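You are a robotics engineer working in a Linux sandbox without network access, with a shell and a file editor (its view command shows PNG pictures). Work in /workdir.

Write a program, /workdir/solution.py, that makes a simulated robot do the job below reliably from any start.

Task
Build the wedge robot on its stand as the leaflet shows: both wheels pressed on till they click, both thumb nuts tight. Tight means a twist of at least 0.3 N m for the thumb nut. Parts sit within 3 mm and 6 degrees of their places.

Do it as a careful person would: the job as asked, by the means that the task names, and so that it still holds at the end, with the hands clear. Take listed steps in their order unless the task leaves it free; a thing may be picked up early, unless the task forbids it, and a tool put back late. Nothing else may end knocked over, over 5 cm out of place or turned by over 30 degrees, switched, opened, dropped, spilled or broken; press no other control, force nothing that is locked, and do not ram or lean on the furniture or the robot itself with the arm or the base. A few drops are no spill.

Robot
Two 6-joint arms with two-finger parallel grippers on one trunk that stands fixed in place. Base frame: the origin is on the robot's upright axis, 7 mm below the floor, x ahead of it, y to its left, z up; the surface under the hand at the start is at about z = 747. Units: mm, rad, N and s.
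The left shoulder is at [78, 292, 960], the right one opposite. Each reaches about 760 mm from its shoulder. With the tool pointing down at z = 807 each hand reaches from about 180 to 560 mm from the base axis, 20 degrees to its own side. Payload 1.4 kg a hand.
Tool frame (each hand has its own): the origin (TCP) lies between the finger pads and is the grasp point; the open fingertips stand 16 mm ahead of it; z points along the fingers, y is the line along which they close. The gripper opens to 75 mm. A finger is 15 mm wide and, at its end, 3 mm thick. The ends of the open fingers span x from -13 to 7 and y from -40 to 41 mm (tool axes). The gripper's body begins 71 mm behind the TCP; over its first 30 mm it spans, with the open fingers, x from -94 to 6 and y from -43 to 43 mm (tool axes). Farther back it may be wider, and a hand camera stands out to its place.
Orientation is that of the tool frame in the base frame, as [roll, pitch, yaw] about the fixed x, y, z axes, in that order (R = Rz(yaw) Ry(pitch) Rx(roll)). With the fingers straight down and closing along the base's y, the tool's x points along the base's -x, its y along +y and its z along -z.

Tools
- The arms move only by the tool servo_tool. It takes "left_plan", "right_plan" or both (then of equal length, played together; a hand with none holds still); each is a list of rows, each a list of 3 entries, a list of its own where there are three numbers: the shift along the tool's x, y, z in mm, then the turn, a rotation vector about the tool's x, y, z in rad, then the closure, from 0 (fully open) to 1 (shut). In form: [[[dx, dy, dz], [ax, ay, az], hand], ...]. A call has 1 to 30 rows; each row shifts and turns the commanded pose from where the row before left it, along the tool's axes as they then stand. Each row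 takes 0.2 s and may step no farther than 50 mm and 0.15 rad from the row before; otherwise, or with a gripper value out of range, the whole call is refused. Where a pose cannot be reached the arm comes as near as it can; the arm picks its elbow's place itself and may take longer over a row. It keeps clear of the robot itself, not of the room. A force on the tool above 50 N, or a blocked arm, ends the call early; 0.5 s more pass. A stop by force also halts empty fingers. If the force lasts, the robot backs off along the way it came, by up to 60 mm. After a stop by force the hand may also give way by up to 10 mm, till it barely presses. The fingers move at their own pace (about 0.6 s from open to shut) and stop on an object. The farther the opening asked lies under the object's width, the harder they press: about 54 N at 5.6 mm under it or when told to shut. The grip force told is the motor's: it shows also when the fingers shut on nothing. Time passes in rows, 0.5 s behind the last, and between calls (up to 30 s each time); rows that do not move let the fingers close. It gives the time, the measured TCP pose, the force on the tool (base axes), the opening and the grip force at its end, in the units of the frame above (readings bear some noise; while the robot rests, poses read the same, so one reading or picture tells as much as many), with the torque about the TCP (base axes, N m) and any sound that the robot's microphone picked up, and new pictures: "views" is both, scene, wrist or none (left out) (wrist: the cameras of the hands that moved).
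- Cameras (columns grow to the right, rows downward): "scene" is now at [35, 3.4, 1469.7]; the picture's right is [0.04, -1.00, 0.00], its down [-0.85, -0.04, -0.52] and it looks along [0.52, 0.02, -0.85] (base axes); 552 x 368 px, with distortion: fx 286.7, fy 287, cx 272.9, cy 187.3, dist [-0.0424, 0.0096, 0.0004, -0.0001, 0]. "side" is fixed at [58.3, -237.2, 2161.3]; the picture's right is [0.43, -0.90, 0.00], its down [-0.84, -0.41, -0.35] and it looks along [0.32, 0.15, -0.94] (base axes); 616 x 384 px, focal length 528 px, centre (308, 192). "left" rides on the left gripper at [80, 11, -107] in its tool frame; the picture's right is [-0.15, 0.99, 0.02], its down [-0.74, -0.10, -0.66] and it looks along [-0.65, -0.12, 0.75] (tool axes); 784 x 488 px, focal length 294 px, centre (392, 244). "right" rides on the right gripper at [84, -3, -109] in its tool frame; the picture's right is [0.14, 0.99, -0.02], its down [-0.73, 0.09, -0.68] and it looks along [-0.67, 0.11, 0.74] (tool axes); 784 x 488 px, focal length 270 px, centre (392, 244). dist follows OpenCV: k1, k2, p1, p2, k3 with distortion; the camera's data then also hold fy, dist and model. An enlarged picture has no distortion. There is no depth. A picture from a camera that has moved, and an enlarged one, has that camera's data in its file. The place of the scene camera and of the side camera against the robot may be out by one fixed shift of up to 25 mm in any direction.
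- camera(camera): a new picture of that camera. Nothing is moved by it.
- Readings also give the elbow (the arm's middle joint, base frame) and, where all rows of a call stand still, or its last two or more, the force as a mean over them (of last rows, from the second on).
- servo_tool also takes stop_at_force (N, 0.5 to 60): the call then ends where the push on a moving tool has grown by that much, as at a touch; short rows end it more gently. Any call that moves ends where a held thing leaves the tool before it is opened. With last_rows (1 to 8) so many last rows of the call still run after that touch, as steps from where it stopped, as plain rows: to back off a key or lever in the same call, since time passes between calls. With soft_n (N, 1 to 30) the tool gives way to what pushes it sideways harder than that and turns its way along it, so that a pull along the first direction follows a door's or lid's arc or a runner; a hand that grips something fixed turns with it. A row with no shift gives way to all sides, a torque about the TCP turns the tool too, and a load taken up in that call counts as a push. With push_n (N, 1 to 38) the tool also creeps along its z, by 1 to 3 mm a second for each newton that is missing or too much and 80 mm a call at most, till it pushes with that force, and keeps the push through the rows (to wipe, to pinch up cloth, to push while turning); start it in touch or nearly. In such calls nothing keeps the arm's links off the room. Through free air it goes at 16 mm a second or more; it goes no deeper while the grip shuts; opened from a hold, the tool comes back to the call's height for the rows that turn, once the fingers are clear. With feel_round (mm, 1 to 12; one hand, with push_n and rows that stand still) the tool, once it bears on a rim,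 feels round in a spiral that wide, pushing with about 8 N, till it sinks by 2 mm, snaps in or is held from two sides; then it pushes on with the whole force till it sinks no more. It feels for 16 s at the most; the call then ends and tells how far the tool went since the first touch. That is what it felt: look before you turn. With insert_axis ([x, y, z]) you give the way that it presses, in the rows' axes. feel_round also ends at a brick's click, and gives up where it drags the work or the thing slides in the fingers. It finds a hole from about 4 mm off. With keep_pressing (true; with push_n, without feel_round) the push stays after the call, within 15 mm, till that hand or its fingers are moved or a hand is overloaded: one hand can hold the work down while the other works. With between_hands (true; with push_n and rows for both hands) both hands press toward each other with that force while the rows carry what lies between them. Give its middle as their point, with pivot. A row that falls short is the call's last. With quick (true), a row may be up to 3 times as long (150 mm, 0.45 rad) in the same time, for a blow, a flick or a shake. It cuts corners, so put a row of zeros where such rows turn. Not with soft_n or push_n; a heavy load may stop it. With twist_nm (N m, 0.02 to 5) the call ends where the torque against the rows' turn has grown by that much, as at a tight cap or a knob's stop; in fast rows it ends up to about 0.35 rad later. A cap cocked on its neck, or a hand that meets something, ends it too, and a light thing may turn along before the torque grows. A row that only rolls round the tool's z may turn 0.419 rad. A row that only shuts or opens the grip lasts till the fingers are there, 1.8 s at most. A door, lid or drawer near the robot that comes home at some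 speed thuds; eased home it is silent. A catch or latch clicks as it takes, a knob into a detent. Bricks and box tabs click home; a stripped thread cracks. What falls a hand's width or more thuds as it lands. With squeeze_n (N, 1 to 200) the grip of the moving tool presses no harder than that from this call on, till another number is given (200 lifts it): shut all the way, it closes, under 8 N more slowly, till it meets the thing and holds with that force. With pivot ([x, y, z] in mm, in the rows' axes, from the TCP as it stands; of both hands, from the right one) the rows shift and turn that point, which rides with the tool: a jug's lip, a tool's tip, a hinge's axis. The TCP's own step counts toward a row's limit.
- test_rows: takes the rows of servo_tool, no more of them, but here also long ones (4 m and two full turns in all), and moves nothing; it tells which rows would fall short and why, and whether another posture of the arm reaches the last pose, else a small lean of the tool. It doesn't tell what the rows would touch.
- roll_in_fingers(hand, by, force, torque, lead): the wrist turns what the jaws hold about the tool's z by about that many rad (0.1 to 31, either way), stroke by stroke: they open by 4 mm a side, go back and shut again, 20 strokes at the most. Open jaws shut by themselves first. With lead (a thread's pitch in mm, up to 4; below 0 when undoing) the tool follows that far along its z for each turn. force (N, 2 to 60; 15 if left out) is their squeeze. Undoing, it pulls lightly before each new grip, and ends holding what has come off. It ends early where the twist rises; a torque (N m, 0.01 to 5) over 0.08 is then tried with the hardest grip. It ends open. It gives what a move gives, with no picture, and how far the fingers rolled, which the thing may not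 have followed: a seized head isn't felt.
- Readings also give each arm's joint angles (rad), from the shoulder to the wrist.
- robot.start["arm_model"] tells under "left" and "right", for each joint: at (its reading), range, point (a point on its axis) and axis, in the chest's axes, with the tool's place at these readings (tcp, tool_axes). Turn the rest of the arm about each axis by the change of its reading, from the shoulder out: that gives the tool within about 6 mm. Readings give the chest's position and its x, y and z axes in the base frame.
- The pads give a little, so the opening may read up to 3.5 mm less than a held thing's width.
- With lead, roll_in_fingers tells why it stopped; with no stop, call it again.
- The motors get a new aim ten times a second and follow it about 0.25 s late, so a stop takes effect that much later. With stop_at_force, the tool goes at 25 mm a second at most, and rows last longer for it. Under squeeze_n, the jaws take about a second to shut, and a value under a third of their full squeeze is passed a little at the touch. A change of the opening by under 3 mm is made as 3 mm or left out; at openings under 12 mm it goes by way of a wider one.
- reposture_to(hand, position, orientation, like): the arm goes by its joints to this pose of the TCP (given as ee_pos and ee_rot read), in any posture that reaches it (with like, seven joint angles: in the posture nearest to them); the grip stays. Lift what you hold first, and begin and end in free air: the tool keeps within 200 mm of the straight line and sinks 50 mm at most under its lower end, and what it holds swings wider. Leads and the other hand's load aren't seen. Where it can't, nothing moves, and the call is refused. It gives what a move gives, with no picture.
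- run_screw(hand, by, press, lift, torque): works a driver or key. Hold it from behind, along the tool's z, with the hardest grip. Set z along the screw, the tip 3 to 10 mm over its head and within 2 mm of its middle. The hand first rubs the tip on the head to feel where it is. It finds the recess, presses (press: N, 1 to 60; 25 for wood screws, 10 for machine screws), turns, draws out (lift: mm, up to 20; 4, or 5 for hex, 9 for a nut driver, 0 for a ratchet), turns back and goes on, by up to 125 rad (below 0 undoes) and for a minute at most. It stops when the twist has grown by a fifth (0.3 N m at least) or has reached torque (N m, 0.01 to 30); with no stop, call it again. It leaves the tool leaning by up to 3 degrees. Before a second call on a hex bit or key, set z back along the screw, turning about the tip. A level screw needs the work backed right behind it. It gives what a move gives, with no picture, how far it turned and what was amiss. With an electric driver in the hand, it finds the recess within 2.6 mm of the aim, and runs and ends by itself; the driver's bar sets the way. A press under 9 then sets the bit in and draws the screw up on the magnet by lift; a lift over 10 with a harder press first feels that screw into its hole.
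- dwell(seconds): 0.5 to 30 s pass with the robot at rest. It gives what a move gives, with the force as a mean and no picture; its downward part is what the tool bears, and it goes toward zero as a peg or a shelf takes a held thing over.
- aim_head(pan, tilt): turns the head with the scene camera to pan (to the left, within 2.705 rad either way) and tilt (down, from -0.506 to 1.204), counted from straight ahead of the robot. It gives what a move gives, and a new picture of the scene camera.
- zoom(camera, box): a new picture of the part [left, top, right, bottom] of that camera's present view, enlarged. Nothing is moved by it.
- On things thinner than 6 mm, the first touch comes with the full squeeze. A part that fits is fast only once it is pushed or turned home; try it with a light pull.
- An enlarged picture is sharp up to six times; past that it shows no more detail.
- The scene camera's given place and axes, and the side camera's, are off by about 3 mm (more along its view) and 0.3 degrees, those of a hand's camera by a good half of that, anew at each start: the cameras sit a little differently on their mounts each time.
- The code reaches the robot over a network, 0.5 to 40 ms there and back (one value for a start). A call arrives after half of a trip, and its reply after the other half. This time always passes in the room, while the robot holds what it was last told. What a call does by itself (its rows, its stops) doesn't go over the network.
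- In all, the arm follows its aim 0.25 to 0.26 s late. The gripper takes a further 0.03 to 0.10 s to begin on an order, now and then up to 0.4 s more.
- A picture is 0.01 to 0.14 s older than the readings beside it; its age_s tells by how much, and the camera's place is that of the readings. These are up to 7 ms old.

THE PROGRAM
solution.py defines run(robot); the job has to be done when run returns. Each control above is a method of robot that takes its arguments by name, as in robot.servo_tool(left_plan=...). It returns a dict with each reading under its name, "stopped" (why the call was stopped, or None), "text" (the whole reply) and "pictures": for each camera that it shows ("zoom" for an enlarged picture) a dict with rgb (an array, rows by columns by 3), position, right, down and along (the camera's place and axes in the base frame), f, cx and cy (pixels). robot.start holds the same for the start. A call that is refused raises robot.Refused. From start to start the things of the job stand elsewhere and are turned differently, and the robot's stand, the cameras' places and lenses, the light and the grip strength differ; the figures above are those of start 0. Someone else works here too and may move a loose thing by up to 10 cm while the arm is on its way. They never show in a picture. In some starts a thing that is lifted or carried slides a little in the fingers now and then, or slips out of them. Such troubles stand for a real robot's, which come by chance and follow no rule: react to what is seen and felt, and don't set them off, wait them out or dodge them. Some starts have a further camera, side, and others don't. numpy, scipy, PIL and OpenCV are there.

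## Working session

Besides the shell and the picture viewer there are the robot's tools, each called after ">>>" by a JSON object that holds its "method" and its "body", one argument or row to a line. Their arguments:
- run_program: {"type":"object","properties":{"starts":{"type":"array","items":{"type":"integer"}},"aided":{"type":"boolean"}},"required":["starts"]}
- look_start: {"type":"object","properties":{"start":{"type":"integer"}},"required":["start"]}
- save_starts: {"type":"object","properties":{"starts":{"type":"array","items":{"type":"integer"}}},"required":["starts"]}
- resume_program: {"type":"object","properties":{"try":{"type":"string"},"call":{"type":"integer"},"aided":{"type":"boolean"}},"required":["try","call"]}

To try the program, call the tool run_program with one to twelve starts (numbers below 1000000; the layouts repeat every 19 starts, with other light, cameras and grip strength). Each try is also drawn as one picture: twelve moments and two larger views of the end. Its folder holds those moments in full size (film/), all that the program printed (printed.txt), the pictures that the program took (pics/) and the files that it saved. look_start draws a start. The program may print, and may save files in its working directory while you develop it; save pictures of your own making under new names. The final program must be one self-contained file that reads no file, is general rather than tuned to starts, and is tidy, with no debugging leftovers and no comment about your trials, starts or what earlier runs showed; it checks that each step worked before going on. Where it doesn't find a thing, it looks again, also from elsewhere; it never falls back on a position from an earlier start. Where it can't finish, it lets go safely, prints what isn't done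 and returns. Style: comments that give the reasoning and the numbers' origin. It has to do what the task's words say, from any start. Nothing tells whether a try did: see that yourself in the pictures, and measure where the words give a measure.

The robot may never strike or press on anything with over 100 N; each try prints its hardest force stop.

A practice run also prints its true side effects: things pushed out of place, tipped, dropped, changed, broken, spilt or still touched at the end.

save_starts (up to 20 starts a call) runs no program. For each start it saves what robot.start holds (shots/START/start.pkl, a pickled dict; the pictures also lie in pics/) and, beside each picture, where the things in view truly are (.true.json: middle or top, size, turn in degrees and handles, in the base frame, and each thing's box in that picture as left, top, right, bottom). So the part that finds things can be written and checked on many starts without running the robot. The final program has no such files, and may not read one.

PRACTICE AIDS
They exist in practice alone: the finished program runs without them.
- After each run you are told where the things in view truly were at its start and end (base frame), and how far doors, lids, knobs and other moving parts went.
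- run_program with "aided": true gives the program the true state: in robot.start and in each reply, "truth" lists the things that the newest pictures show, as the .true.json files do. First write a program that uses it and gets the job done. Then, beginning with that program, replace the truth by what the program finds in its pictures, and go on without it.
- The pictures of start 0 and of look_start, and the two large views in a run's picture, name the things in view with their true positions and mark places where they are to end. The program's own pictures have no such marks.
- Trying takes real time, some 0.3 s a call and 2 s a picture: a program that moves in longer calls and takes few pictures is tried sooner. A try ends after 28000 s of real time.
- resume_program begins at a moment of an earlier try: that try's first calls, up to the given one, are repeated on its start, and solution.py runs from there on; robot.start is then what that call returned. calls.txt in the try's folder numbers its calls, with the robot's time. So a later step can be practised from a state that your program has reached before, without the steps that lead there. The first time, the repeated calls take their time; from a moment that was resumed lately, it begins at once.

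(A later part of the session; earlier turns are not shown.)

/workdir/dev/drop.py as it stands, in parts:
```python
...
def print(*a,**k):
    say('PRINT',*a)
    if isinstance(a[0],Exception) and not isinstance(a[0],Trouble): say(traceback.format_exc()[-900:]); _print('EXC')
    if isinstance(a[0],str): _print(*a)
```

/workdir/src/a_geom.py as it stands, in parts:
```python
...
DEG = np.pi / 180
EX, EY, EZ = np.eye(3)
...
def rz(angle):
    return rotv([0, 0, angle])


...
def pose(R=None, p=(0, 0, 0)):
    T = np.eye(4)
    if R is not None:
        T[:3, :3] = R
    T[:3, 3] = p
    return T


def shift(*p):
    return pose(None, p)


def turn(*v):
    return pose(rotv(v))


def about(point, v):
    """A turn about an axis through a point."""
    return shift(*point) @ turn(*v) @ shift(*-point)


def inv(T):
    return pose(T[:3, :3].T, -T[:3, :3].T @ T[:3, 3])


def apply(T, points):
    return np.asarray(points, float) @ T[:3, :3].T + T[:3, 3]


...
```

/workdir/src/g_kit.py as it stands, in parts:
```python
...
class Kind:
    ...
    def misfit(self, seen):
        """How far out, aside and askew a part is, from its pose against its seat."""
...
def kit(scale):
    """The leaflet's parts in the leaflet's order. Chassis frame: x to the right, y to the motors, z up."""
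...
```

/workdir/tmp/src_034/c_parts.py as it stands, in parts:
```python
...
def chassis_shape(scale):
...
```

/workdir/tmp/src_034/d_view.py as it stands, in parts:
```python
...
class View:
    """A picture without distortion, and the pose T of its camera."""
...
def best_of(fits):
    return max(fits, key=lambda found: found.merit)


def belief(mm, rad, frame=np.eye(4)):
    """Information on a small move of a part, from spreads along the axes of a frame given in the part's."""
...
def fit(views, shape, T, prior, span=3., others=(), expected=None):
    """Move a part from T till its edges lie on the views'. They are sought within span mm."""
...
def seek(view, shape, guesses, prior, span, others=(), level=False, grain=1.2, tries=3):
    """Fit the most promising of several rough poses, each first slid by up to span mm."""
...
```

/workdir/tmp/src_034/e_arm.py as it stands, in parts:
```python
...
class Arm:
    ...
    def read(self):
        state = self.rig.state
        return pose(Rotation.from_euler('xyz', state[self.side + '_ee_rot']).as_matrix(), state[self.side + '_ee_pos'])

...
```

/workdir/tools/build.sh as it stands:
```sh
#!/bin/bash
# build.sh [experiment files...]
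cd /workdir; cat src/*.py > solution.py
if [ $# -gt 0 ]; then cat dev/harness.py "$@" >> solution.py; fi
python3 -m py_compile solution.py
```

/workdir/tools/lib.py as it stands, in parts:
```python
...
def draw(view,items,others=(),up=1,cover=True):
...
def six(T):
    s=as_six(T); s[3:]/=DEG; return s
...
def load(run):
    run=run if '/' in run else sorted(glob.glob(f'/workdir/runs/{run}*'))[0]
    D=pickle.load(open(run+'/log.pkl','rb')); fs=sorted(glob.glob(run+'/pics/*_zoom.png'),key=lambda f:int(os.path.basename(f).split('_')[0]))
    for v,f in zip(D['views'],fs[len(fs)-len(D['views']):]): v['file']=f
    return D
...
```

```bash
cd /workdir && cat src/e_arm.py src/k_hands.py; cat dev/trace.py dev/full.py
```

```text
# ------------------------------------------------------------- the robot

TOOL_DOWN = np.diag([-1., 1, -1])
OPENING = 75.
# N mm per rad, from the force that is read against the joints' lag when the tool leans on something.
STIFFNESS = np.array([80, 80, 80, 10, 10, 10]) * 1e3
# Some three times the angle within which friction holds each joint.
SHIVER = np.array([8, 25, -25, 15, 15, 15]) * 1e-3
PALM = corners_of((-94, 6), (-48, 48), (-101, -66))


class Trouble(Exception):
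    """A step did not work; the caller may try it afresh."""


@lru_cache(None)
def hand_points(opening):
    """Points on the fingers' edges, the palm, the wrist, the camera and its bracket, in the tool's frame."""
    cuts = np.array([(16.3, -7.2, 0, 3.5), (-10.9, -31, 1.2, 8.2), (-31, -49, 2, 17), (-55, -92, 3, 27)])
    points = []
    for z in np.r_[16.3:-20:-4, -22:-56:-5.5]:
        rear, inner, outer = (np.interp(-z, -cuts[:, 0], cuts[:, k]) for k in (1, 2, 3))
        across = [d * (opening / 2 + y) for d in (1, -1) for y in (inner, outer)]
        points.append(corners_of((rear, (rear + 6.6) / 2, 6.6), across, [z]))
    points.append(corners_of((-94, -44, 6), (-48, 0, 48), (-71, -101)))
    points += [corners_of([-44 + 38 * np.cos(a)], [38 * np.sin(a)], range(-110, -211, -10))
               for a in np.arange(8) * np.pi / 4]
    points.append(corners_of((25, 45, 66, 88, 110), (-30, 0, 30), (-150, -135, -120, -105)))
    return np.vstack(points)


class Arm:
    """One arm. Poses given to it and by it are true ones; only `read` and `aim` are in the motors' terms."""

    def __init__(self, rig, side):
        self.rig, self.side = rig, side
        self.sign = 1 if side == 'left' else -1
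        model = rig.state['arm_model'][side]
        real = [0, 1, 3, 4, 5, 6]
        point, axis, at, span = (np.array(model[k])[real] for k in ('point', 'axis', 'at', 'range'))
        point = point + rig.state['chest position']
        tool = pose(Rotation.from_matrix(np.array(model['tool_axes']).T).as_matrix(),
                    np.add(model['tcp'], rig.state['chest position']))
        # The last two axes cross in the arm's plane, which gives the joints in closed form.
        wrist = point[5] + axis[5] * (axis[5] @ (point[4] - point[5]))
        self.foot = np.r_[point[0, :2], point[1, 2]]
        self.links = norm([point[1] - self.foot, point[2] - point[1], point[3] - point[2], wrist - point[3]], axis=1)
        self.wrist = apply(inv(tool), wrist)
        q = self.angles(tool)
        sense = np.sign(rowdot(axis, self.joints(q)[1]))
        self.limits = np.sort(q[:, None] + sense[:, None] * (span - at[:, None]), axis=1)
        self.errors = np.zeros(9)
        self.mount = inv(self.read) @ camera_pose(rig.state['pictures'][side])
        self.aim = self.read
        self.closure = 0.
        self.held, self.hold, self.source = None, None, None

    def angles(self, T):
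        """Swing, shoulder, elbow, wrist pitch, wrist tilt and roll for a tool pose (elbow 0: out of reach)."""
        _, upper, fore, neck = self.links
        wrist = apply(T, self.wrist) - self.foot
        swing = heading(wrist)
        R = rz(-swing) @ T[:3, :3]
        pitch = np.arctan2(R[0, 2], R[2, 2]) % (2 * np.pi)
        R = rotv([0, -pitch, 0]) @ R
        out = norm(wrist[:2]) - self.links[0] - neck * np.sin(pitch)
        up = wrist[2] - neck * np.cos(pitch)
        elbow = np.arccos(np.clip((out ** 2 + up ** 2 - upper ** 2 - fore ** 2) / (2 * upper * fore), -1, 1))
        shoulder = np.arctan2(out, up) - np.arctan2(fore * np.sin(elbow), upper + fore * np.cos(elbow))
        return np.array([swing, shoulder, elbow, pitch - shoulder - elbow,
                         np.arctan2(-R[1, 2], R[2, 2]), np.arctan2(-R[0, 1], R[0, 0])])

    def joints(self, q):
        """The joints' places and axes, and the tool's pose."""
        steps = (np.zeros(3), self.links[0] * EX, *(length * EZ for length in self.links[1:]), np.zeros(3))
        R, p, places, axes = np.eye(3), self.foot, [], []
        for angle, step, axis in zip(q, steps, (EZ, EY, EY, EY, EX, EZ)):
            p = p + R @ step
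            places.append(p)
            axes.append(R @ axis)
            R = R @ rotv(angle * axis)
        return np.array(places), np.array(axes), pose(R, p - R @ self.wrist)

    def tool_at(self, q):
        return self.joints(q)[2]

    def joint_error(self, q, errors=None):
        """True less read angles: a fixed offset each, and sag in step with the lever of the hand's weight."""
        errors = self.errors if errors is None else errors
        places, axes, tool = self.joints(q)
        lever = rowdot(np.cross(apply(tool, (-30, 0, -110)) - places, -EZ), axes) / 300
        return errors[:6] + lever * errors[[8, 6, 7, 8, 8, 8]]

    def true_from(self, read, errors=None):
        q = self.angles(read)
        return self.tool_at(q + self.joint_error(q, errors)) @ inv(self.tool_at(q)) @ read

    def motor_angles(self, T):
        q = self.angles(T)
        return q - self.joint_error(q - self.joint_error(q))

    def off_shelf(self, T):
        """The hand's gap to the plate that carries the arms. The robot keeps 8 mm off it, by its own readings."""
        if T[0, 3] > 360:
            return np.inf
        x, y, z = apply(self.aim_for(T), hand_points(OPENING)).T
        return np.max([x - 168, np.abs(y) - 408, z - 901], axis=0).min()

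    def room(self, T):
        """How far the nearest joint is from its end (rad), or the hand from the shelf (dm); below 0 is out of reach."""
        q = self.angles(T)
        both = np.array([q, q - self.errors[:6]])
        # A nearly straight elbow can't be steered, so 0.3 rad counts as its end.
        room = min((both - self.limits[:, 0]).min(), (self.limits[:, 1] - both).min(), both[:, 2].min() - .3) - .03
        return min(room, self.off_shelf(T) / 100) if room > -.03 else room

    @property
    def read(self):
        state = self.rig.state
        return pose(Rotation.from_euler('xyz', state[self.side + '_ee_rot']).as_matrix(), state[self.side + '_ee_pos'])

    @property
    def tool(self):
        return self.true_from(self.read)

    @property
    def width(self):
        return self.rig.state[self.side + '_gripper_width']

    @property
    def force(self):
        state = self.rig.state
        return np.array(state.get(self.side + '_mean force', state[self.side + '_force']))

    @property
    def torque(self):
        return np.array(self.rig.state[self.side + '_torque'])

    def rows(self, aims):
        """The robot rounds each row, so they are rounded here first and the aim is reckoned from that."""
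        rows = []
        for aim in aims:
            step = as_six(inv(self.aim) @ aim)
            step = np.r_[step[:3].round(1), step[3:].round(3)]
            rows.append([step[:3].tolist(), step[3:].tolist(), float(self.closure)])
            self.aim = self.aim @ as_pose(step)
        return rows

    def split(self, aims):
        """The same way in steps that one row may take."""
        steps, last = [], self.aim
        for aim in aims:
            move = as_six(inv(last) @ aim)
            count = int(max(norm(move[:3]) / 45, norm(move[3:]) / .14)) + 1
            steps += [last @ as_pose(move * (i + 1) / count) for i in range(count)]
            last = aim
        return steps

    def send(self, aims, **options):
        aims = self.split(aims)
        for i in range(0, len(aims), 30):
            reply = self.rig.call('servo_tool', **{self.side + '_plan': self.rows(aims[i:i + 30])}, **options)
            if reply['stopped'] or 'out of reach' in reply['text']:
                self.aim = self.read
            if reply['stopped'] and 'twist_nm' in options and 'torque' in reply['stopped']:
                break
            if reply['stopped']:
                raise Trouble(f"the {self.side} arm was stopped: {reply['stopped']}")
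        return reply

    def follow(self, poses, **options):
        return self.send([self.aim_for(T) for T in poses], **options)

    def glide(self, *poses, step=6):
        """Straight lines through these poses, slowly enough for the soft joints to keep to them."""
        corners = (self.true_from(self.aim),) + poses
        self.follow([T for a, b in zip(corners, poses) for T in straight(a, b, step)] + [poses[-1]])

    def settle(self, T):
        """Joint friction leaves the tool up to 3 mm off; a fading shiver brings that under 1 mm."""
        q = self.motor_angles(T)
        way = [self.aim_for(pose_) for pose_ in straight(self.true_from(self.aim), T, 4)]
        self.send(way + [self.within_reach(q + SHIVER * (-1) ** i * max(0, 1 - i / 14)) for i in range(17)])
        # What is left in free air is the load's sag.
        if norm((self.read - self.aim)[:3, 3]) < 15:
            self.aim = self.read

    def nudge(self, T):
        """Make up for what the readings show to be missing to this pose, by 24 mm at the most."""
        for _ in range(4):
            miss = as_six(inv(self.tool) @ T)
            if norm(miss[:3]) < 1.2:
                break
            self.send([self.aim @ as_pose(min(.8, 6 / norm(miss[:3])) * miss)] * 2)

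    def fingers(self, opening):
        self.closure = 1 - min(opening, OPENING) / OPENING
        self.send([self.aim] * 2)

    def ease(self):
        """Unwind the joints, so that they don't flick anything as the fingers open."""
        self.send(straight(self.aim, self.read, 12) + [self.read] * 2)

    def withdraw(self, opening):
        self.ease()
        self.fingers(opening)
        self.glide(shift(0, 0, 30) @ self.tool)

    def pressing(self, aim, force, point, torque=(0, 0, 0)):
        """The aim that winds the soft joints up to this force (through a point in the tool's frame) and torque."""
        q = self.angles(aim)
        places, axes, tool = self.joints(q + self.joint_error(q))
        load = rowdot(np.cross(apply(tool, point) - places, force) + torque, axes)
        return self.within_reach(q + load / STIFFNESS)

    def within_reach(self, q):
        return self.tool_at(q.clip(self.limits[:, 0] + .015, self.limits[:, 1] - .015))

    def aim_for(self, T):
        return self.within_reach(self.motor_angles(T))

    def swing_to(self, goal, **options):
        a, b = self.angles(self.aim), self.motor_angles(goal)
        count = int(np.abs(b - a).max() / .1) + 1
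        return self.send([self.tool_at(a + (b - a) * min(1, (i + 1) / count)) for i in range(count + 1)], **options)

    def look(self, point=None, radius=60):
        view = self.rig.picture(self.side, self.tool @ self.mount, point, radius)
        view.T = self.tool @ self.mount
        for corners in finger_shape(round(self.width)).hulls + [PALM]:
            view.cover(apply(self.tool, corners), 1.2 * view.pixels_per_mm(self.tool[:3, 3]))
        return view

    def seat_camera(self):
        """The fingers in the picture tell how the camera sits on this hand."""
        view = self.look(apply(self.tool, (-8, 0, -8)), 42)
        view.T = self.mount
        view.covered[:] = 0
        shape, prior = finger_shape(self.width), belief(1.7, .003, self.mount)
        rough = seek(view, shape, [np.eye(4)], prior, 6, grain=.6)
        found = fit([view], shape, rough.T, prior, 1., expected=np.eye(4))
        if found.support > .7:
            self.mount = inv(found.T) @ self.mount
        return found.support > .7


class Rig:
    """The robot: its latest readings, its arms and its cameras."""

    def __init__(self, robot):
        self.robot, self.state = robot, robot.start
        self.lenses = dict(robot.start['pictures'])
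        self.scene_fix = np.eye(4)
        self.clicks = 0
        self.arms = [Arm(self, side) for side in ('left', 'right')]

    def call(self, name, **arguments):
        try:
            reply = getattr(self.robot, name)(**arguments)
        except self.robot.Refused as refusal:
            raise Trouble(f'{name} was refused: {refusal}') from None
        self.clicks += any(sound in reply['text'].partition('heard:')[2] for sound in ('click', 'snap'))
        if 'left_ee_pos' in reply:
            self.state = reply
        return reply

    def picture(self, camera, T, point, radius):
        """A view of the camera at pose T, enlarged round a point if one is given."""
        whole = View(self.lenses[camera], T)
        size = np.array([whole.width, whole.height])
        centre, half = size / 2, size / 2
        if point is not None:
            flat = (whole.project(point) - whole.centre) / whole.f
            bend = 1 + self.lenses[camera].get('dist', [0])[0] * min(flat @ flat, 2)
            centre = whole.centre + whole.f * flat * bend
            half = radius * whole.pixels_per_mm(point) * np.sqrt(1 + flat ** 2)
            # Past six times an enlarged picture shows nothing more.
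            half = size * np.clip((half / size).max(), 1 / 13, .5)
            centre = centre.clip(half, size - half)
        box = [int(round(x)) for x in np.r_[centre - half, centre + half]]
        return View(self.call('zoom', camera=camera, box=box)['pictures']['zoom'], T)

    def aim_head(self, pan, tilt):
        self.lenses['scene'] = self.call('aim_head', pan=float(pan), tilt=float(tilt))['pictures']['scene']

    def look(self, point=None, radius=60):
        return self.picture('scene', self.scene_fix @ camera_pose(self.lenses['scene']), point, radius)



# ----------------------------------------------------- fetching the parts

class Fetcher:
    """Brings a part into a hand, held so that it can go to its seat."""

    def __init__(self, bench):
        self.bench = bench
        self.finder = Finder(bench)
        self.router = Router(bench, self.finder)

    def check(self, arm, part):
        """Look at a loose part from close by: does it lie as was thought? If it has gone, it is sought anew."""
        bench, kind, before = self.bench, part.kind, part.T
        view, others = arm.look(part.middle, part.shape.reach + 22), bench.things(part)
        ray = unit(part.middle - view.T[:3, 3])
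        found = seek(view, part.shape, [shift(*(farther * ray)) @ before for farther in (0, -8, 8)], belief(6, .05), 14,
                     others, grain=.9)
        if not plausible(view, kind, found, others):
            found = Fit(before)
        # Behind a wall, or of a wheel seen edge on, too little shows to overrule an earlier look.
        if part.certain and found.merit < SURE and not in_sight(view, part.shape, before, others, 3.5):
            return True
        if found.support < .75:
            other = self.finder.identify(kind, view, part.middle, others)
            found = other if other.merit > found.merit + .1 else found
        if found.merit < SURE - .05:
            self.finder.lose(arm, part)
            return False
        # A small difference lies in the cameras, and so holds for the neighbours as well.
        error = apply(found.T, part.shape.middle) - part.middle
        for other in bench.parts:
            if other is not part and other.seat is None and norm(error) < 12 and norm(other.middle - part.middle) < 130:
                other.T = shift(*error) @ other.T

        def change(T):
            return angle_of(inv(before) @ T)

        part.T = min((found.T @ flip @ t for flip, t in product(kind.flips, kind.turns)), key=change)
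        part.certain &= change(part.T) < .35
        face(part, view)
        return part.certain and change(part.T) < .35

    def take(self, part, move):
        bench, arm = self.bench, move.arm
        chosen = inv(part.T) @ move.start
        alike = min(part.kind.turns, key=lambda t: angle_of(inv(t) @ chosen))

        def tool(height):
            T = part.T @ chosen @ move.grip.T
            return shift(*(height * unit(EZ - T[2, 1] * T[:3, 1]))) @ T

        bench.park(arm)
        arm.closure = 1 - move.opening / OPENING
        bench.travel(arm, tool(45 if arm.room(tool(45)) > 0 else 30))
        if not self.check(arm, part):
            return False
        self.router.failed.append((arm, tool(0)))
        if arm.room(tool(0)) < -.02 or bench.clearance(apply(tool(0), hand_points(round(move.opening))), part)[0] < -1:
            return False
        arm.glide(tool(28), tool(0), step=7)
        arm.nudge(tool(0))
        hold = inv(arm.tool) @ part.T
        span = np.ptp(apply(hold, part.shape.corners)[:, 1])
        arrived = norm((arm.tool - tool(0))[:3, 3]) < 8
        if arrived:
            arm.fingers(0)
        # The pads give by about a millimetre.
        square = abs(arm.width + 1 - move.grip.width) < 4.5
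        if not arrived or not (square or (not move.last and move.grip.width < arm.width < span + 3)):
            arm.ease()
            arm.fingers(move.opening)
            arm.glide(tool(28))
            part.certain = False
            return False
        self.router.failed.pop()
        # Closing has centred the part between the pads.
        arm.hold = shift(0, -(hold @ chosen @ move.grip.T)[1, 3], 0) @ hold @ (chosen if square else alike)
        arm.held, arm.source, part.looks = part, part.T @ chosen if move.last else move.goal, []
        arm.glide(tool(20))
        return True

    def in_hand(self, arm, view, others=()):
        """Measure how the held part sits in the fingers; it may have slid or swung between the pads."""
        shape, T = arm.held.shape, arm.tool @ arm.hold
        if arm.width < 5:
            raise Trouble(f'the {arm.held.kind.name} slipped out')
        prior = belief(2.5, .05)
        found = best_of([fit([view], shape, T, prior, 2.5, others), seek(view, shape, [T], prior, 7, others, grain=.8)])
        if found.support < SURE + .05:
            pads = apply(arm.tool, 10 * EZ)
            guesses = [shift(*(drop * EZ)) @ about(pads, angle * arm.tool[:3, 1]) @ T
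                       for angle in np.arange(-.6, .61, .075) for drop in (0, -5)]
            found = best_of([found, seek(view, shape, guesses, belief(4, .1), 12, others, grain=1.)])
        if found.support < SURE - .1:
            raise Trouble(f'the {arm.held.kind.name} is not seen in the hand')
        arm.hold = inv(arm.tool) @ found.T

    def clings(self, arm, part, spare):
        """Whether a part that was let go has come up with one of the fingers."""
        view = arm.look(part.middle, part.shape.reach + 15)
        carried = [arm.tool @ shift(0, side * spare / 2, 0) @ arm.hold for side in (1, -1)]
        stayed, *risen = (fit([view], part.shape, T, belief(3, .03), 4, self.bench.things(part))
                          for T in [part.T] + carried)
        return any(found.merit > max(SURE - .1, stayed.merit - .05) and
                   found.T[2, 3] - part.T[2, 3] > max(6, .6 * (T[2, 3] - part.T[2, 3]))
                   for found, T in zip(risen, carried))

    def let_go(self, arm, spare=10):
        """A part may cling to a pad; a push down on what carries it slides it off."""
        part, low = arm.held, arm.tool
        part.T, arm.held = low @ arm.hold, None
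        arm.ease()
        arm.fingers(arm.width + spare)
        for push in (8, 14, 20):
            arm.glide(shift(0, 0, 16) @ low)
            if not self.clings(arm, part, spare):
                break
            arm.glide(shift(0, 0, -push) @ low, step=3)
        arm.glide(shift(0, 0, 30) @ low)

    def set_down(self, arm, goal):
        part = arm.held
        self.bench.travel(arm, shift(0, 0, 18) @ goal @ inv(arm.hold))
        try:
            self.in_hand(arm, arm.look(apply(arm.tool @ arm.hold, part.shape.middle), part.shape.reach + 15))
        except Trouble as trouble:
            if arm.width < 5:
                raise
            print(f'{trouble}; it is set down as it was gripped')
        # 7 mm too low covers the error in height, and presses with some 3 N.
        arm.glide(*(shift(0, 0, z) @ goal @ inv(arm.hold) for z in (10, -7)), step=3)
        self.let_go(arm, 20)

    def put_aside(self, part):
        router = self.router
        starts = router.holds(part, part.T) or router.odd_holds(part)
        moves = [move for stop in router.stops(part, part.kind.rests[:1]) if (move := router.link(starts, stop))]
        move = min(moves, key=lambda move: move.cost, default=None)
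        if move and self.take(part, move):
            self.set_down(move.arm, move.goal)

    def clear_way(self, kind, T):
        """Loose parts that lie where this one goes, or would be shut in by it, are put aside first."""
        def gap(part):
            points = apply(inv(T) @ part.T, part.shape.corners)
            return min(kind.shape.gap(points + up * EZ - out * kind.out).min() for up in (0, 15) for out in (0, 25))

        for _ in range(8):
            self.finder.search(list(self.finder.lost))
            near = [part for part in self.bench.parts if part.seat is None and part.kind is not kind and gap(part) < 14]
            if not near:
                return
            if near[0].certain:
                self.put_aside(near[0])
            else:
                self.check(self.bench.visit(near[0]), near[0])

    def fetch(self, kind, seat):
        """The arm that now holds a part of this kind, and the part's goal on the chassis."""
        bench = self.bench
        for _ in range(9):
            self.finder.search([kind])
            loose = [part for part in bench.parts if part.kind is kind and part.seat is None]
            if not loose:
                raise Trouble(f'no {kind.name} is to be seen')
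            part = min(loose, key=lambda part: (part.certain, norm(part.middle - (bench.place @ seat)[:3, 3])))
            if not part.certain:
                self.check(bench.visit(part), part)
                continue
            move = self.router.next_move(part, self.router.holds(part, bench.place @ seat, [5]))
            if not self.take(part, move):
                continue
            if move.last:
                return move.arm, inv(bench.place) @ move.goal
            self.set_down(move.arm, move.goal)
        if part in bench.parts:
            part.certain = False
            self.finder.lose(bench.visit(part), part)
        raise Trouble(f'the {kind.name} could not be picked up')
def fmt(x):
    if isinstance(x,np.ndarray) and x.shape==(4,4): return str(six(x).round(1))
    if isinstance(x,Fit): return f'{x.support:.2f}/{x.length:.0f}'
    if isinstance(x,Move): return f'{x.arm.side} cost {x.cost:.1f} w {x.grip.width:.0f} open {x.opening:.0f} lean {np.arcsin(-(x.goal@x.grip.T)[2,0])/DEG:.0f} last {x.last} to {x.goal[:3,3].round()}'
    if isinstance(x,(float,np.floating)): return f'{x:.2f}'
    if isinstance(x,Part): return f'{x.kind.name}@{x.middle.round()}'
    if isinstance(x,Kind): return x.name
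    if isinstance(x,Arm): return x.side
    return str(x)
def trace(cls,name,show=lambda a,r:fmt(r)):
    f=getattr(cls,name,None)
    if f is None: return
    def g(self,*a,**k):
        r=f(self,*a,**k); say(name,show(a,r)); return r
    setattr(cls,name,g)
def lastfits(n=1):
    out=[]
    for v in VIEWS[-n:]:
        b={}
        for nm,T,s,l in v['fits']:
            if s>b.get(nm,(-1,))[0]: b[nm]=(s,l)
        out+=[f'{k[:4]} {s:.2f}/{l:.0f}' for k,(s,l) in b.items()]
    return ' '.join(out)
def tr(name,near=None):
    for e in LOG[::-1][:3]:
        c=[x for x in e['truth'] or [] if name in x['name']]
        if c:
            t=min(c,key=lambda x:0 if near is None else norm(x['centre']-near)); return f"{name}{[int(x) for x in t['centre']]} y{t['yaw']:.0f} t{t['tilt']}"
    return ''
trace(Finder,'identify',lambda a,r:f'{a[0].name} {fmt(r)} {a[2].round()}')
trace(Router,'next_move',lambda a,r:fmt(a[0])+' '+fmt(r))
trace(Fetcher,'check',lambda a,r:f'{r} {fmt(a[1])} certain {a[1].certain} {lastfits()}')
trace(Fetcher,'take',lambda a,r:f'{r} width {a[1].arm.width}')
trace(Fetcher,'set_down',lambda a,r:''); trace(Fetcher,'put_aside',lambda a,r:fmt(a[0]))
trace(Placer,'gauge',lambda a,r:f'{fmt(r)} {lastfits()} F{a[0].force.round()} {tr(a[0].held.kind.name,a[0].tool[:3,3])} {tr("chassis")}')
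trace(Placer,'inspect',lambda a,r:f'{fmt(r)} {lastfits()} {tr(a[1].kind.name,a[0].tool[:3,3])} {tr("chassis")}')
def start_no(): return int(os.getcwd().split('start')[-1])
LIMIT[:]=[1300,4500]
_print=print
def print(*a,**k):
    _print(*[str(x)[:90] for x in a],**k) if not k else _print(*a,**k)
    if not k: say('PRINT',*a)
    if not k and isinstance(a[0],Exception) and not isinstance(a[0],Trouble): say(traceback.format_exc()[-900:]); _print('EXC')
BENCH=[]
_survey=survey
def survey(rig,pan):
    b=_survey(rig,pan); name_shapes(b); BENCH.append(b); say('scale',b.scale*100,fmt(b.place)); return b
trace(Fastener,'stroke_range',lambda a,r:f'{r[0].side} {r[1].cost} {r[2]/DEG:.0f} {r[3]/DEG:.0f}')
_ob=Fastener.on_board
def ob(self):
    r=_ob(self); say('on_board',fmt(r),'board',fmt(self.board),lastfits(2),tr('plate'),tr('chassis'),tr('board')); return r
Fastener.on_board=ob
trace(Placer,'play',lambda a,r:f'{r.round(1)} {lastfits()}'); trace(Router,'odd_holds',lambda a,r:len(r))
for n in('press','wiggle','snap'): trace(Fastener,n)
trace(Builder,'mount',lambda a,r:f'ed {a[0].name} t={time.time()-T_START:.0f}'); trace(Bench,'visit',lambda a,r:f'{fmt(a[0])} {r.side} {r.tool[:3,3].round()}'); trace(Fetcher,'clings',lambda a,r:f'{r} {lastfits()}'); trace(Finder,'add',lambda a,r:fmt(a[0]))
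_stroke=Fastener.stroke
def stroke(self,arm,*a,**k):
    n=len(LOG); T=arm.tool; r=_stroke(arm,*a,**k)
    say('stroke',' '.join(f"{-as_six(e['tool'][arm.side]@inv(T))[5]/DEG:.0f}:{e['state'][arm.side+'_torque'][2]*100:.0f}" for e in LOG[n:]),'w',arm.width); return r
Fastener.stroke=stroke
_run=run
def run(robot):
    try: _run(robot)
    except (Exception,Halt): say(traceback.format_exc()[-700:]); _print('CRASH',traceback.format_exc()[-200:])
    finally: save(arms=BENCH and [dict(errors=a.errors,mount=a.mount) for a in BENCH[0].rig.arms],start={k:v for k,v in robot.start.items()},parts=BENCH and [(p.kind.name,p.T,p.seat,p.done) for p in BENCH[0].parts],board=BENCH and BENCH[0].board,place=BENCH and BENCH[0].place,scale=BENCH[0].scale if BENCH else .96)
```

```bash
cd /workdir && cat > tmp/m447.py <<'E'
exec(open('/workdir/tools/lib.py').read())
d='/workdir/runs/045_start447/pics/'
def V(n):
    j=json.load(open(d+f'{n:03d}_zoom.json')); j['rgb']=cv2.imread(d+f'{n:03d}_zoom.png')[...,::-1]; return View(j)
s=1.0; ch=chassis_shape(s); K=kit(s); m=K[0]
place=pose(rz(-94*DEG),(413,28,798-21.5))
ims=[]
for n in (84,90,92,97,99,112,118,131,136,245,260):
    v=V(n)
    F=best_of(seek(v,ch,[place@turn(0,0,y*DEG)@shift(0,0,z) for y in(-6,-3,0,3,6) for z in (-10,0,10,20)],belief(20,.2),25,tries=4) for _ in [0])
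    F=fit([v],ch,F.T,belief(20,.2),4);F=fit([v],ch,F.T,belief(20,.2),2)
    T=F.T@m.seats[0]
    G=best_of(fit([v],m.shape,T@shift(0,0,z)@about(np.array((-45,0,-8.)),-a*EY)@turn(r,0,0),belief(5,.15),3,[(ch,F.T)]) for a in(-.12,0,.12) for z in (0,4,8,25) for r in(-.15,0,.15))
    print(n,round(F.support,2),round(G.support,2),six(inv(T)@G.T),np.round(m.misfit(inv(T)@G.T),2))
    ims.append(cv2.resize(draw(v,[(ch,F.T),(m.shape,G.T)]),(750,467)))
cv2.imwrite('/workdir/tmp/a.png',np.vstack([np.hstack([ims[i] for i in p]) for p in ((3,6),(9,10))])[...,::-1])
E
python3 tmp/m447.py
```

```text
84 0.51 0.78 [-5.89  2.15 26.22  0.58  0.19 -0.24] [26.27  6.29  0.01]
90 0.47 0.74 [-1.07  0.1   2.45  1.47  1.01  0.26] [2.69 1.07 0.03]
92 0.34 0.71 [-3.42 -0.14  2.72  2.04 -0.35 -0.19] [2.64 3.42 0.04]
97 0.49 0.81 [-0.37 -0.12  3.49 -0.06 -0.18  0.03] [3.45 0.39 0.  ]
99 0.53 0.86 [-0.12 -0.23  3.92  0.03 -0.76 -0.12] [3.73 0.24 0.01]
112 0.67 0.89 [-0.32 -0.02  1.51 -2.51  2.33 -0.05] [2.07 0.31 0.06]
118 0.83 0.72 [ 0.84 -0.46 -0.86 -0.89  1.56  0.01] [-0.48  0.97  0.03]
131 0.66 0.88 [-0.95  0.14  0.02 -2.91  3.68  0.15] [0.91 0.93 0.08]
136 0.84 0.76 [ 1.   -0.56 -1.31 -0.34  1.43 -0.02] [-0.97  1.14  0.03]
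245 0.84 0.75 [ 0.98 -0.4  -1.08 -0.27  1.49 -0.03] [-0.72  1.06  0.03]
260 0.64 0.88 [-0.12  0.13  1.91 -0.72  2.16  0.02] [2.43 0.17 0.04]
```

View /workdir/tmp/a.png

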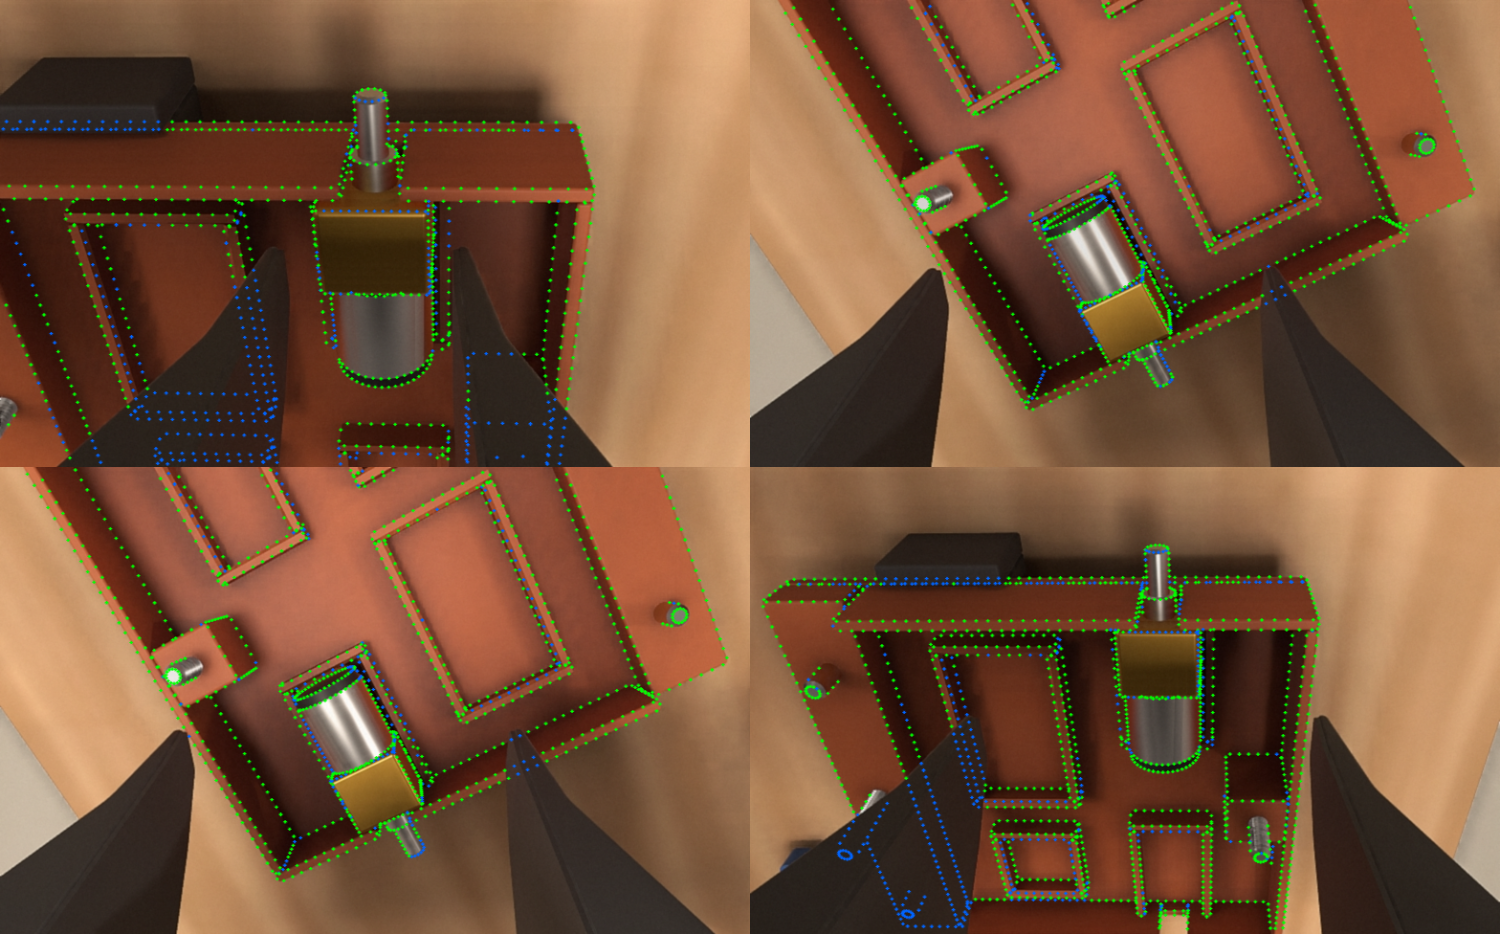

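```bash
cd /workdir && cat dev/only_survey.py; echo 'LIMIT[:]=[126,1500]' > dev/short.py && tools/build.sh dev/trace.py dev/full.py dev/short.py; cat tools/log.sh
```

```text
Builder.build=lambda self: self.fetcher.finder.search(self.bench.kinds)
#!/bin/bash
# log.sh run from to [width]
awk -v a=${2:-0} -v b=${3:-9999} '{ if (match($0,/^\[[0-9]+\]/)) n=substr($0,2,RLENGTH-2)+0; if (n>=a && n<=b) print }' /workdir/runs/$1/dev.txt | sed 's/  */ /g; s/\[ /[/g; s/\. / /g; s/, / /g' | cut -c1-${4:-170}
```

>>> {"method": "run_program", "body": {
  "starts": [447],
  "aided": true
}}

```text
start 447: the program ran to its end; ended at 272 s after 127 calls; force stops 0; side effects: none; picture: runs/046_start447/film.png
truly, at the start (base frame, mm): gear motor middle [417.0, 190.0, 769.0], turned -13.0 degrees; gear motor middle [400.0, -130.0, 769.0], turned -63.0 degrees; battery pack middle [309.0, 161.0, 768.0], turned -47.0 degrees; radio receiver middle [233.0, 51.0, 764.0], turned 175.0 degrees; front ramp middle [512.0, 286.0, 774.0], turned 68.0 degrees; top plate middle [445.0, -301.0, 768.0], turned 66.0 degrees; robot wheel middle [327.0, 212.0, 781.0], turned -81.0 degrees; robot wheel middle [297.0, -160.0, 781.0], turned 120.0 degrees; thumb nut middle [245.0, -357.0, 757.0], turned -160.0 degrees; thumb nut middle [289.0, -32.0, 765.0], turned -118.0 degrees; robot chassis middle [413.0, 28.0, 798.0], turned -94.0 degrees; wedge work board middle [403.0, 29.0, 767.0], turned -94.0 degrees
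truly, at the end (base frame, mm): gear motor middle [450.0, 77.0, 795.0], turned 106.0 degrees; gear motor middle [400.0, -130.0, 769.0], turned -63.0 degrees; battery pack middle [309.0, 161.0, 768.0], turned -47.0 degrees; radio receiver middle [233.0, 51.0, 763.0], turned 176.0 degrees; front ramp middle [512.0, 286.0, 774.0], turned 68.0 degrees; top plate middle [445.0, -301.0, 768.0], turned 66.0 degrees; robot wheel middle [327.0, 212.0, 781.0], turned -81.0 degrees; robot wheel middle [297.0, -160.0, 781.0], turned 120.0 degrees; thumb nut middle [245.0, -357.0, 757.0], turned -160.0 degrees; thumb nut middle [289.0, -32.0, 765.0], turned -118.0 degrees; robot chassis middle [413.0, 28.0, 798.0], turned -94.0 degrees; wedge work board middle [403.0, 29.0, 767.0], turned -94.0 degrees; wedge robot leaflet middle [742.0, 18.0, 882.0], turned -89.0 degrees
the motor stays short of its place
the motor stays short of its place
the motor stays short of its place
CRASH 460, in _logged
    if len(LOG)>LIMIT[0] or time.time()-T_START>LIMIT[1]: say('HALT'); raise Halt()
                                                                       ^^^^^^^^^^^^
<run_path>.Halt
```

```bash
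cd /workdir && tools/log.sh 046_start447 0 130 220; cat > tmp/l.py <<'E'
exec(open('/workdir/tools/lib.py').read())
D=load(sys.argv[1]); a,b=int(sys.argv[2]),int(sys.argv[3]); side=sys.argv[4]; base=int(sys.argv[5]) if len(sys.argv)>5 else 0
for i,e in enumerate(D['log']):
    n=i+1+base
    if a<=n<=b and e['name']!='zoom':
        s=e['state']; T=inv(D['place'])@e['tool'][side]
        print(n,'tip',apply(T,16.3*EZ).round(1),'z',T[:3,2].round(2),'F',s[side+'_force'],s.get(side+'_mean force'),'w',s[side+'_gripper_width'])
    elif a<=n<=b and e['truth']:
        print(n,[(t['centre'],t['tilt'],t['foot_top_z'],t['size']) for t in e['truth'] if 'motor' in t['name'] and t['centre'][1]>0])
E
python3 tmp/l.py 046_start447 66 127 left
```

```text
[38] scale 98.03 [404.1 32.8 779.5 -0 -0 -93.7]
[40] on_board [0.2 9.3 19.9 0.2 0.1 0 ] board [394.8 33.5 759.6 -0.2 0.1 -93.7] chas 0.85/2543 chas 0.68/2862 plate[445 -301 768] y66 t0 
[47] identify ramp 0.00/0 [437 -303 772.]
[47] identify plate 0.98/1221 [437 -303 772.]
[47] add plate@[438 -297 771.]
[48] identify ramp 0.91/1283 [522 295 772.]
[48] add ramp@[503 293 775.]
[49] identify battery 0.44/184 [234 -348 772.]
[49] identify nut 0.95/207 [234 -348 772.]
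[49] add nut@[237 -355 759.]
[50] identify battery 0.97/295 [285 168 772.]
[50] identify nut 0.55/93 [285 168 772.]
[50] add battery@[299 166 770.]
[51] identify nut 0.95/207 [276 -28 772.]
[51] add nut@[280 -28 768.]
[52] identify receiver 0.89/165 [220 48 772.]
[52] add receiver@[224 55 766.]
[53] identify wheel 1.00/220 [325 211 772.]
[53] add wheel@[316 217 783.]
[54] identify wheel 0.95/205 [281 -148 772.]
[54] add wheel@[289 -156 783.]
[55] identify motor 0.87/233 [407 198 772.]
[55] add motor@[407 196 772.]
[56] identify motor 0.20/213 [555 381 772.]
[57] identify motor 0.79/221 [394 -130 772.]
[57] add motor@[391 -126 771.]
[57] next_move motor@[407 196 772.] left cost 2.5 w 22 open 44 lean 5 last True to [442 96 794.]
[59] check True motor@[408 196 768.] certain True moto 0.84/225
[63] take True width 20.7
[65] gauge [-2.9 -1.2 41.7 -0.1 0 0.4] moto 0.93/147 chas 0.82/1444 F[-0 0 -0.] motor[450 75 835] y-130 t90 chassis[413 28 798] y-94 t0
[67] gauge [-5.9 1.9 26.2 -0.8 0.1 0.1] moto 0.90/148 chas 0.83/1342 F[-1 1 -1.] motor[447 72 820] y-69 t89 chassis[413 28 798] y-94 t0
[71] gauge [-0.3 -0.1 4.8 0.8 -1.1 -0.3] moto 0.86/115 chas 0.81/1114 F[-1 1 -0.] motor[450 77 797] y-45 t89 chassis[413 28 798] y-94 t0
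[73] gauge [0 -0 3.7 1.1 -0 0 ] moto 0.81/112 chas 0.79/1095 F[-1 0 9.] motor[450 77 796] y124 t91 chassis[413 28 798] y-94 t0
[75] gauge [-0.2 0.2 2.9 0.4 0.6 0 ] moto 0.81/114 chas 0.78/1090 F[1 -0 9.] motor[450 77 796] y141 t91 chassis[413 28 798] y-94 t0
[79] clings False moto 0.85/183
[81] inspect [-0.3 0.2 2.6 0.8 0.6 0.1] moto 0.85/191 chas 0.79/1355 motor[450 77 796] y140 t91 chassis[413 28 798] y-94 t0
[83] inspect [-0.1 0.1 3 -0.1 0.2 0.1] moto 0.80/170 chas 0.78/1737 motor[450 77 796] y140 t91 chassis[413 28 798] y-94 t0
[91] press left
[92] inspect [0.7 0 3.8 -0.7 0.4 -0.2] moto 0.85/195 chas 0.76/1790 motor[450 77 795] y109 t93 chassis[413 28 798] y-94 t0
[92] PRINT the motor stays short of its place
[96] visit motor@[441 82 799.] left [434 70 852.]
[97] inspect [0.9 -0.3 -0.7 -0.7 1.1 0 ] moto 0.69/179 chas 0.88/1438 motor[450 77 795] y109 t93 chassis[413 28 798] y-94 t0
[99] inspect [0 0.1 2.2 -1.2 1.3 -0 ] moto 0.84/169 chas 0.77/1602 motor[450 77 795] y109 t93 chassis[413 28 798] y-94 t0
[107] press left
[108] inspect [0.2 0.1 2.5 -1.4 1.5 -0.1] moto 0.87/194 chas 0.77/1809 motor[450 77 795] y109 t93 chassis[413 28 798] y-94 t0
[108] PRINT the motor stays short of its place
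[112] visit motor@[441 82 798.] left [434 71 853.]
[113] inspect [0.9 -0.3 -0.9 -1.4 1.4 0 ] moto 0.73/175 chas 0.87/1450 motor[450 77 795] y109 t93 chassis[413 28 798] y-94 t0
[115] inspect [-0.2 0.2 1.7 -1.5 1.8 -0 ] moto 0.82/165 chas 0.78/1589 motor[450 77 795] y109 t93 chassis[413 28 798] y-94 t0
[124] press left
[125] inspect [-0 0.2 2.1 -1.6 1.8 -0 ] moto 0.87/191 chas 0.78/1754 motor[450 77 795] y106 t93 chassis[413 28 798] y-94 t0
[125] PRINT the motor stays short of its place
[127] HALT
[127] ers poses) for T in straight(a b step)] + [poses[-1]])
 ~~~~~~~~~~~^^^^^^^^^^^^^^^^^^^^^^^^^^^^^^^^^^^^^^^^^^^^^^^^^^^^^^^^^^^^^^^^^^^^^^^^^^^^^^^^^
 File "solution.py" line 826 in follow
 return self.send([self.aim_for(T) for T in poses] **options)
 ~~~~~~~~~^^^^^^^^^^^^^^^^^^^^^^^^^^^^^^^^^^^^^^^^^^^^^
 File "solution.py" line 816 in send
 reply = self.rig.call('servo_tool' **{self.side + '_plan': self.rows(aims[i:i + 30])} **options)
 File "solution.py" line 2460 in _logged
 if len(LOG)>LIMIT[0] or time.time()-T_START>LIMIT[1]: say('HALT'); raise Halt()
 ^^^^^^^^^^^^
<run_path>.Halt

66 tip [-45.2  30.9  42.4] z [ 0.07 -0.01 -1.  ] F [0.0, 0.1, -0.1] [-1.01, 0.53, -0.52] w 20.7
67 [([447.0, 72.0, 820.0], 89, [809.0, 831.0], [21.0, 21.0, 62.0])]
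68 tip [-47.6  34.8  31.8] z [ 0.07 -0.01 -1.  ] F [0.1, 0.5, 0.2] None w 20.7
69 tip [-50.8  34.2  21.4] z [ 0.07 -0.02 -1.  ] F [3.4, -3.0, -1.1] None w 20.7
70 tip [-50.8  33.5  19.2] z [ 0.08 -0.01 -1.  ] F [-1.2, 0.9, -0.3] None w 20.7
71 [([450.0, 77.0, 797.0], 89, [786.0, 808.0], [21.0, 21.0, 62.0])]
72 tip [-50.3  32.5  16.5] z [ 0.1   0.   -0.99] F [-1.0, 0.4, 8.7] None w 20.5
73 [([450.0, 77.0, 796.0], 91, [785.0, 807.0], [21.0, 21.0, 62.0])]
74 tip [-48.6  31.8  15.9] z [ 0.11  0.02 -0.99] F [1.1, -0.1, 9.4] None w 20.5
75 [([450.0, 77.0, 796.0], 91, [784.0, 807.0], [21.0, 21.0, 62.0])]
76 tip [-49.5  32.6  18. ] z [ 0.11  0.03 -0.99] F [-1.3, 0.6, -1.5] [-1.49, 0.93, -1.43] w 20.5
77 tip [-48.5  34.5  19.6] z [ 0.11  0.03 -0.99] F [-0.8, -0.1, 0.6] [-0.43, 0.0, -0.49] w 30.6
78 tip [-50.3  32.6  30.5] z [ 0.1   0.02 -0.99] F [-0.5, -0.9, 0.1] None w 30.6
79 [([450.0, 77.0, 796.0], 91, [784.0, 807.0], [21.0, 21.0, 62.0])]
80 tip [-50.   32.   44.7] z [ 0.1   0.02 -0.99] F [1.4, 0.7, -0.7] None w 30.6
81 [([450.0, 77.0, 796.0], 91, [784.0, 807.0], [21.0, 21.0, 62.0])]
82 tip [-48.8  34.6  70.9] z [ 0.09  0.02 -1.  ] F [-1.2, 0.3, 0.3] None w 0.0
83 [([450.0, 77.0, 796.0], 91, [784.0, 807.0], [21.0, 21.0, 62.0])]
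84 tip [-50.4  33.6  62.6] z [ 0.09  0.01 -1.  ] F [0.9, -0.1, 0.4] [1.1, -0.74, -0.41] w 0.0
85 tip [-50.5  32.5  34.4] z [ 0.08 -0.   -1.  ] F [-1.4, -0.2, -0.4] None w 0.0
86 tip [-50.2  32.8  32.7] z [ 0.08 -0.   -1.  ] F [-0.1, 0.9, 0.8] None w 0.0
87 tip [-49.7  32.6  24.2] z [ 0.09  0.   -1.  ] F [0.5, -0.2, 21.1] None w 0.0
88 tip [-49.7  33.4  28.4] z [ 0.08  0.01 -1.  ] F [-2.0, 0.6, -0.4] [-1.83, 0.99, 0.57] w 0.0
89 tip [-49.7  33.4  28.4] z [ 0.08  0.01 -1.  ] F [-2.7, -0.2, -0.2] [-1.28, 1.12, 0.62] w 0.0
90 tip [-51.2  31.8  53.6] z [ 0.07 -0.   -1.  ] F [0.1, -0.8, -0.9] None w 0.0
91 tip [-50.4  32.7  55.7] z [ 0.08  0.01 -1.  ] F [1.1, -1.0, 0.4] [1.09, -0.38, -0.19] w 75.0
92 [([450.0, 77.0, 795.0], 93, [782.0, 808.0], [21.0, 21.0, 62.0])]
93 tip [-50.6  32.5  55.8] z [ 0.08  0.01 -1.  ] F [0.4, 0.1, -0.5] [-0.01, 0.1, 0.22] w 75.0
94 tip [-50.6  32.5  55.8] z [ 0.08  0.01 -1.  ] F [-0.7, -0.6, 0.5] [0.01, 0.17, -0.08] w 75.0
95 tip [-50.9  32.6  81.7] z [ 0.07  0.   -1.  ] F [0.9, -1.4, -0.8] None w 75.0
96 tip [-35.4  25.4  56. ] z [ 0.23 -0.12 -0.97] F [-0.8, -0.3, 0.2] None w 75.0
97 [([450.0, 77.0, 795.0], 93, [782.0, 808.0], [21.0, 21.0, 62.0])]
98 tip [-52.1  32.1  61.5] z [ 0.08 -0.01 -1.  ] F [1.1, -0.6, 0.5] None w 0.0
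99 [([450.0, 77.0, 795.0], 93, [782.0, 808.0], [21.0, 21.0, 62.0])]
100 tip [-49.8  32.3  59.6] z [ 0.08 -0.   -1.  ] F [-1.0, -0.4, -0.6] [-0.31, 0.17, 0.01] w 0.0
101 tip [-49.4  33.6  36.2] z [ 0.09  0.01 -1.  ] F [-0.3, -0.3, 0.3] None w 0.0
102 tip [-49.9  32.4  32.9] z [ 0.09  0.01 -1.  ] F [0.6, 0.7, 0.7] None w 0.0
103 tip [-49.   30.8  24.4] z [ 0.09 -0.   -1.  ] F [0.6, -1.2, 21.4] None w 0.0
104 tip [-49.3  31.9  28.3] z [ 0.09  0.01 -1.  ] F [-1.1, 0.7, 0.4] [-1.06, 0.67, 1.2] w 0.0
105 tip [-49.3  31.9  28.3] z [ 0.09  0.01 -1.  ] F [-0.7, 0.4, 1.4] [-1.09, 0.75, 1.15] w 0.0
106 tip [-49.   31.4  55.2] z [ 0.09  0.01 -1.  ] F [3.6, -2.4, -1.0] None w 0.0
107 tip [-49.1  33.1  57.2] z [ 0.09  0.01 -1.  ] F [1.0, 0.7, 0.5] [0.74, -0.17, -0.29] w 75.0
108 [([450.0, 77.0, 795.0], 93, [782.0, 808.0], [21.0, 21.0, 62.0])]
109 tip [-49.5  32.7  55.8] z [ 0.09  0.01 -1.  ] F [0.2, -0.4, -0.6] [0.81, -0.44, 0.14] w 75.0
110 tip [-49.5  32.7  55.8] z [ 0.09  0.01 -1.  ] F [0.8, -0.4, 0.4] [0.77, -0.72, 0.0] w 75.0
111 tip [-49.4  31.5  81.1] z [ 0.09  0.01 -1.  ] F [-0.4, -0.8, -0.2] None w 75.0
112 tip [-35.9  25.5  56.5] z [ 0.23 -0.11 -0.97] F [0.8, -1.0, -0.3] None w 75.0
113 [([450.0, 77.0, 795.0], 93, [782.0, 808.0], [21.0, 21.0, 62.0])]
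114 tip [-53.   32.4  60. ] z [ 0.09 -0.   -1.  ] F [-0.1, -0.5, 0.1] None w 0.0
115 [([450.0, 77.0, 795.0], 93, [782.0, 808.0], [21.0, 21.0, 62.0])]
116 tip [-49.9  33.2  60.5] z [ 0.08  0.   -1.  ] F [-1.4, 0.8, 0.0] [-0.82, 0.59, 0.07] w 0.0
117 tip [-50.6  33.   36.8] z [ 0.09  0.01 -1.  ] F [-0.4, -0.6, 0.1] None w 0.0
118 tip [-49.7  32.   30.7] z [ 0.08 -0.   -1.  ] F [-3.5, 2.8, -0.2] None w 0.0
119 tip [-50.3  32.5  31.6] z [ 0.08 -0.   -1.  ] F [-3.7, 1.6, 0.3] None w 0.0
120 tip [-49.2  32.3  24. ] z [ 0.09 -0.   -1.  ] F [-1.2, 0.1, 18.7] None w 0.0
121 tip [-49.3  33.4  28.5] z [ 0.09  0.01 -1.  ] F [0.4, -0.5, 2.1] [0.5, -0.33, 1.38] w 0.0
122 tip [-49.3  33.4  28.5] z [ 0.09  0.01 -1.  ] F [-0.1, -1.0, 2.0] [0.34, -0.11, 1.56] w 0.0
123 tip [-51.2  31.8  55.8] z [ 0.09  0.   -1.  ] F [2.1, -0.9, -0.3] None w 0.0
124 tip [-51.   31.2  56.6] z [ 0.09  0.   -1.  ] F [-0.2, -0.1, -0.4] [0.53, -0.42, -0.42] w 75.0
125 [([450.0, 77.0, 795.0], 93, [782.0, 808.0], [21.0, 21.0, 62.0])]
126 tip [-52.5  29.7  54.8] z [ 0.09 -0.   -1.  ] F [-1.4, 1.1, -0.6] [-0.29, 0.36, -0.25] w 75.0
127 tip [-52.3  29.4  54.7] z [ 0.09 -0.   -1.  ] F [0.0, -0.4, -0.2] [-0.48, 0.02, -0.34] w 75.0
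```

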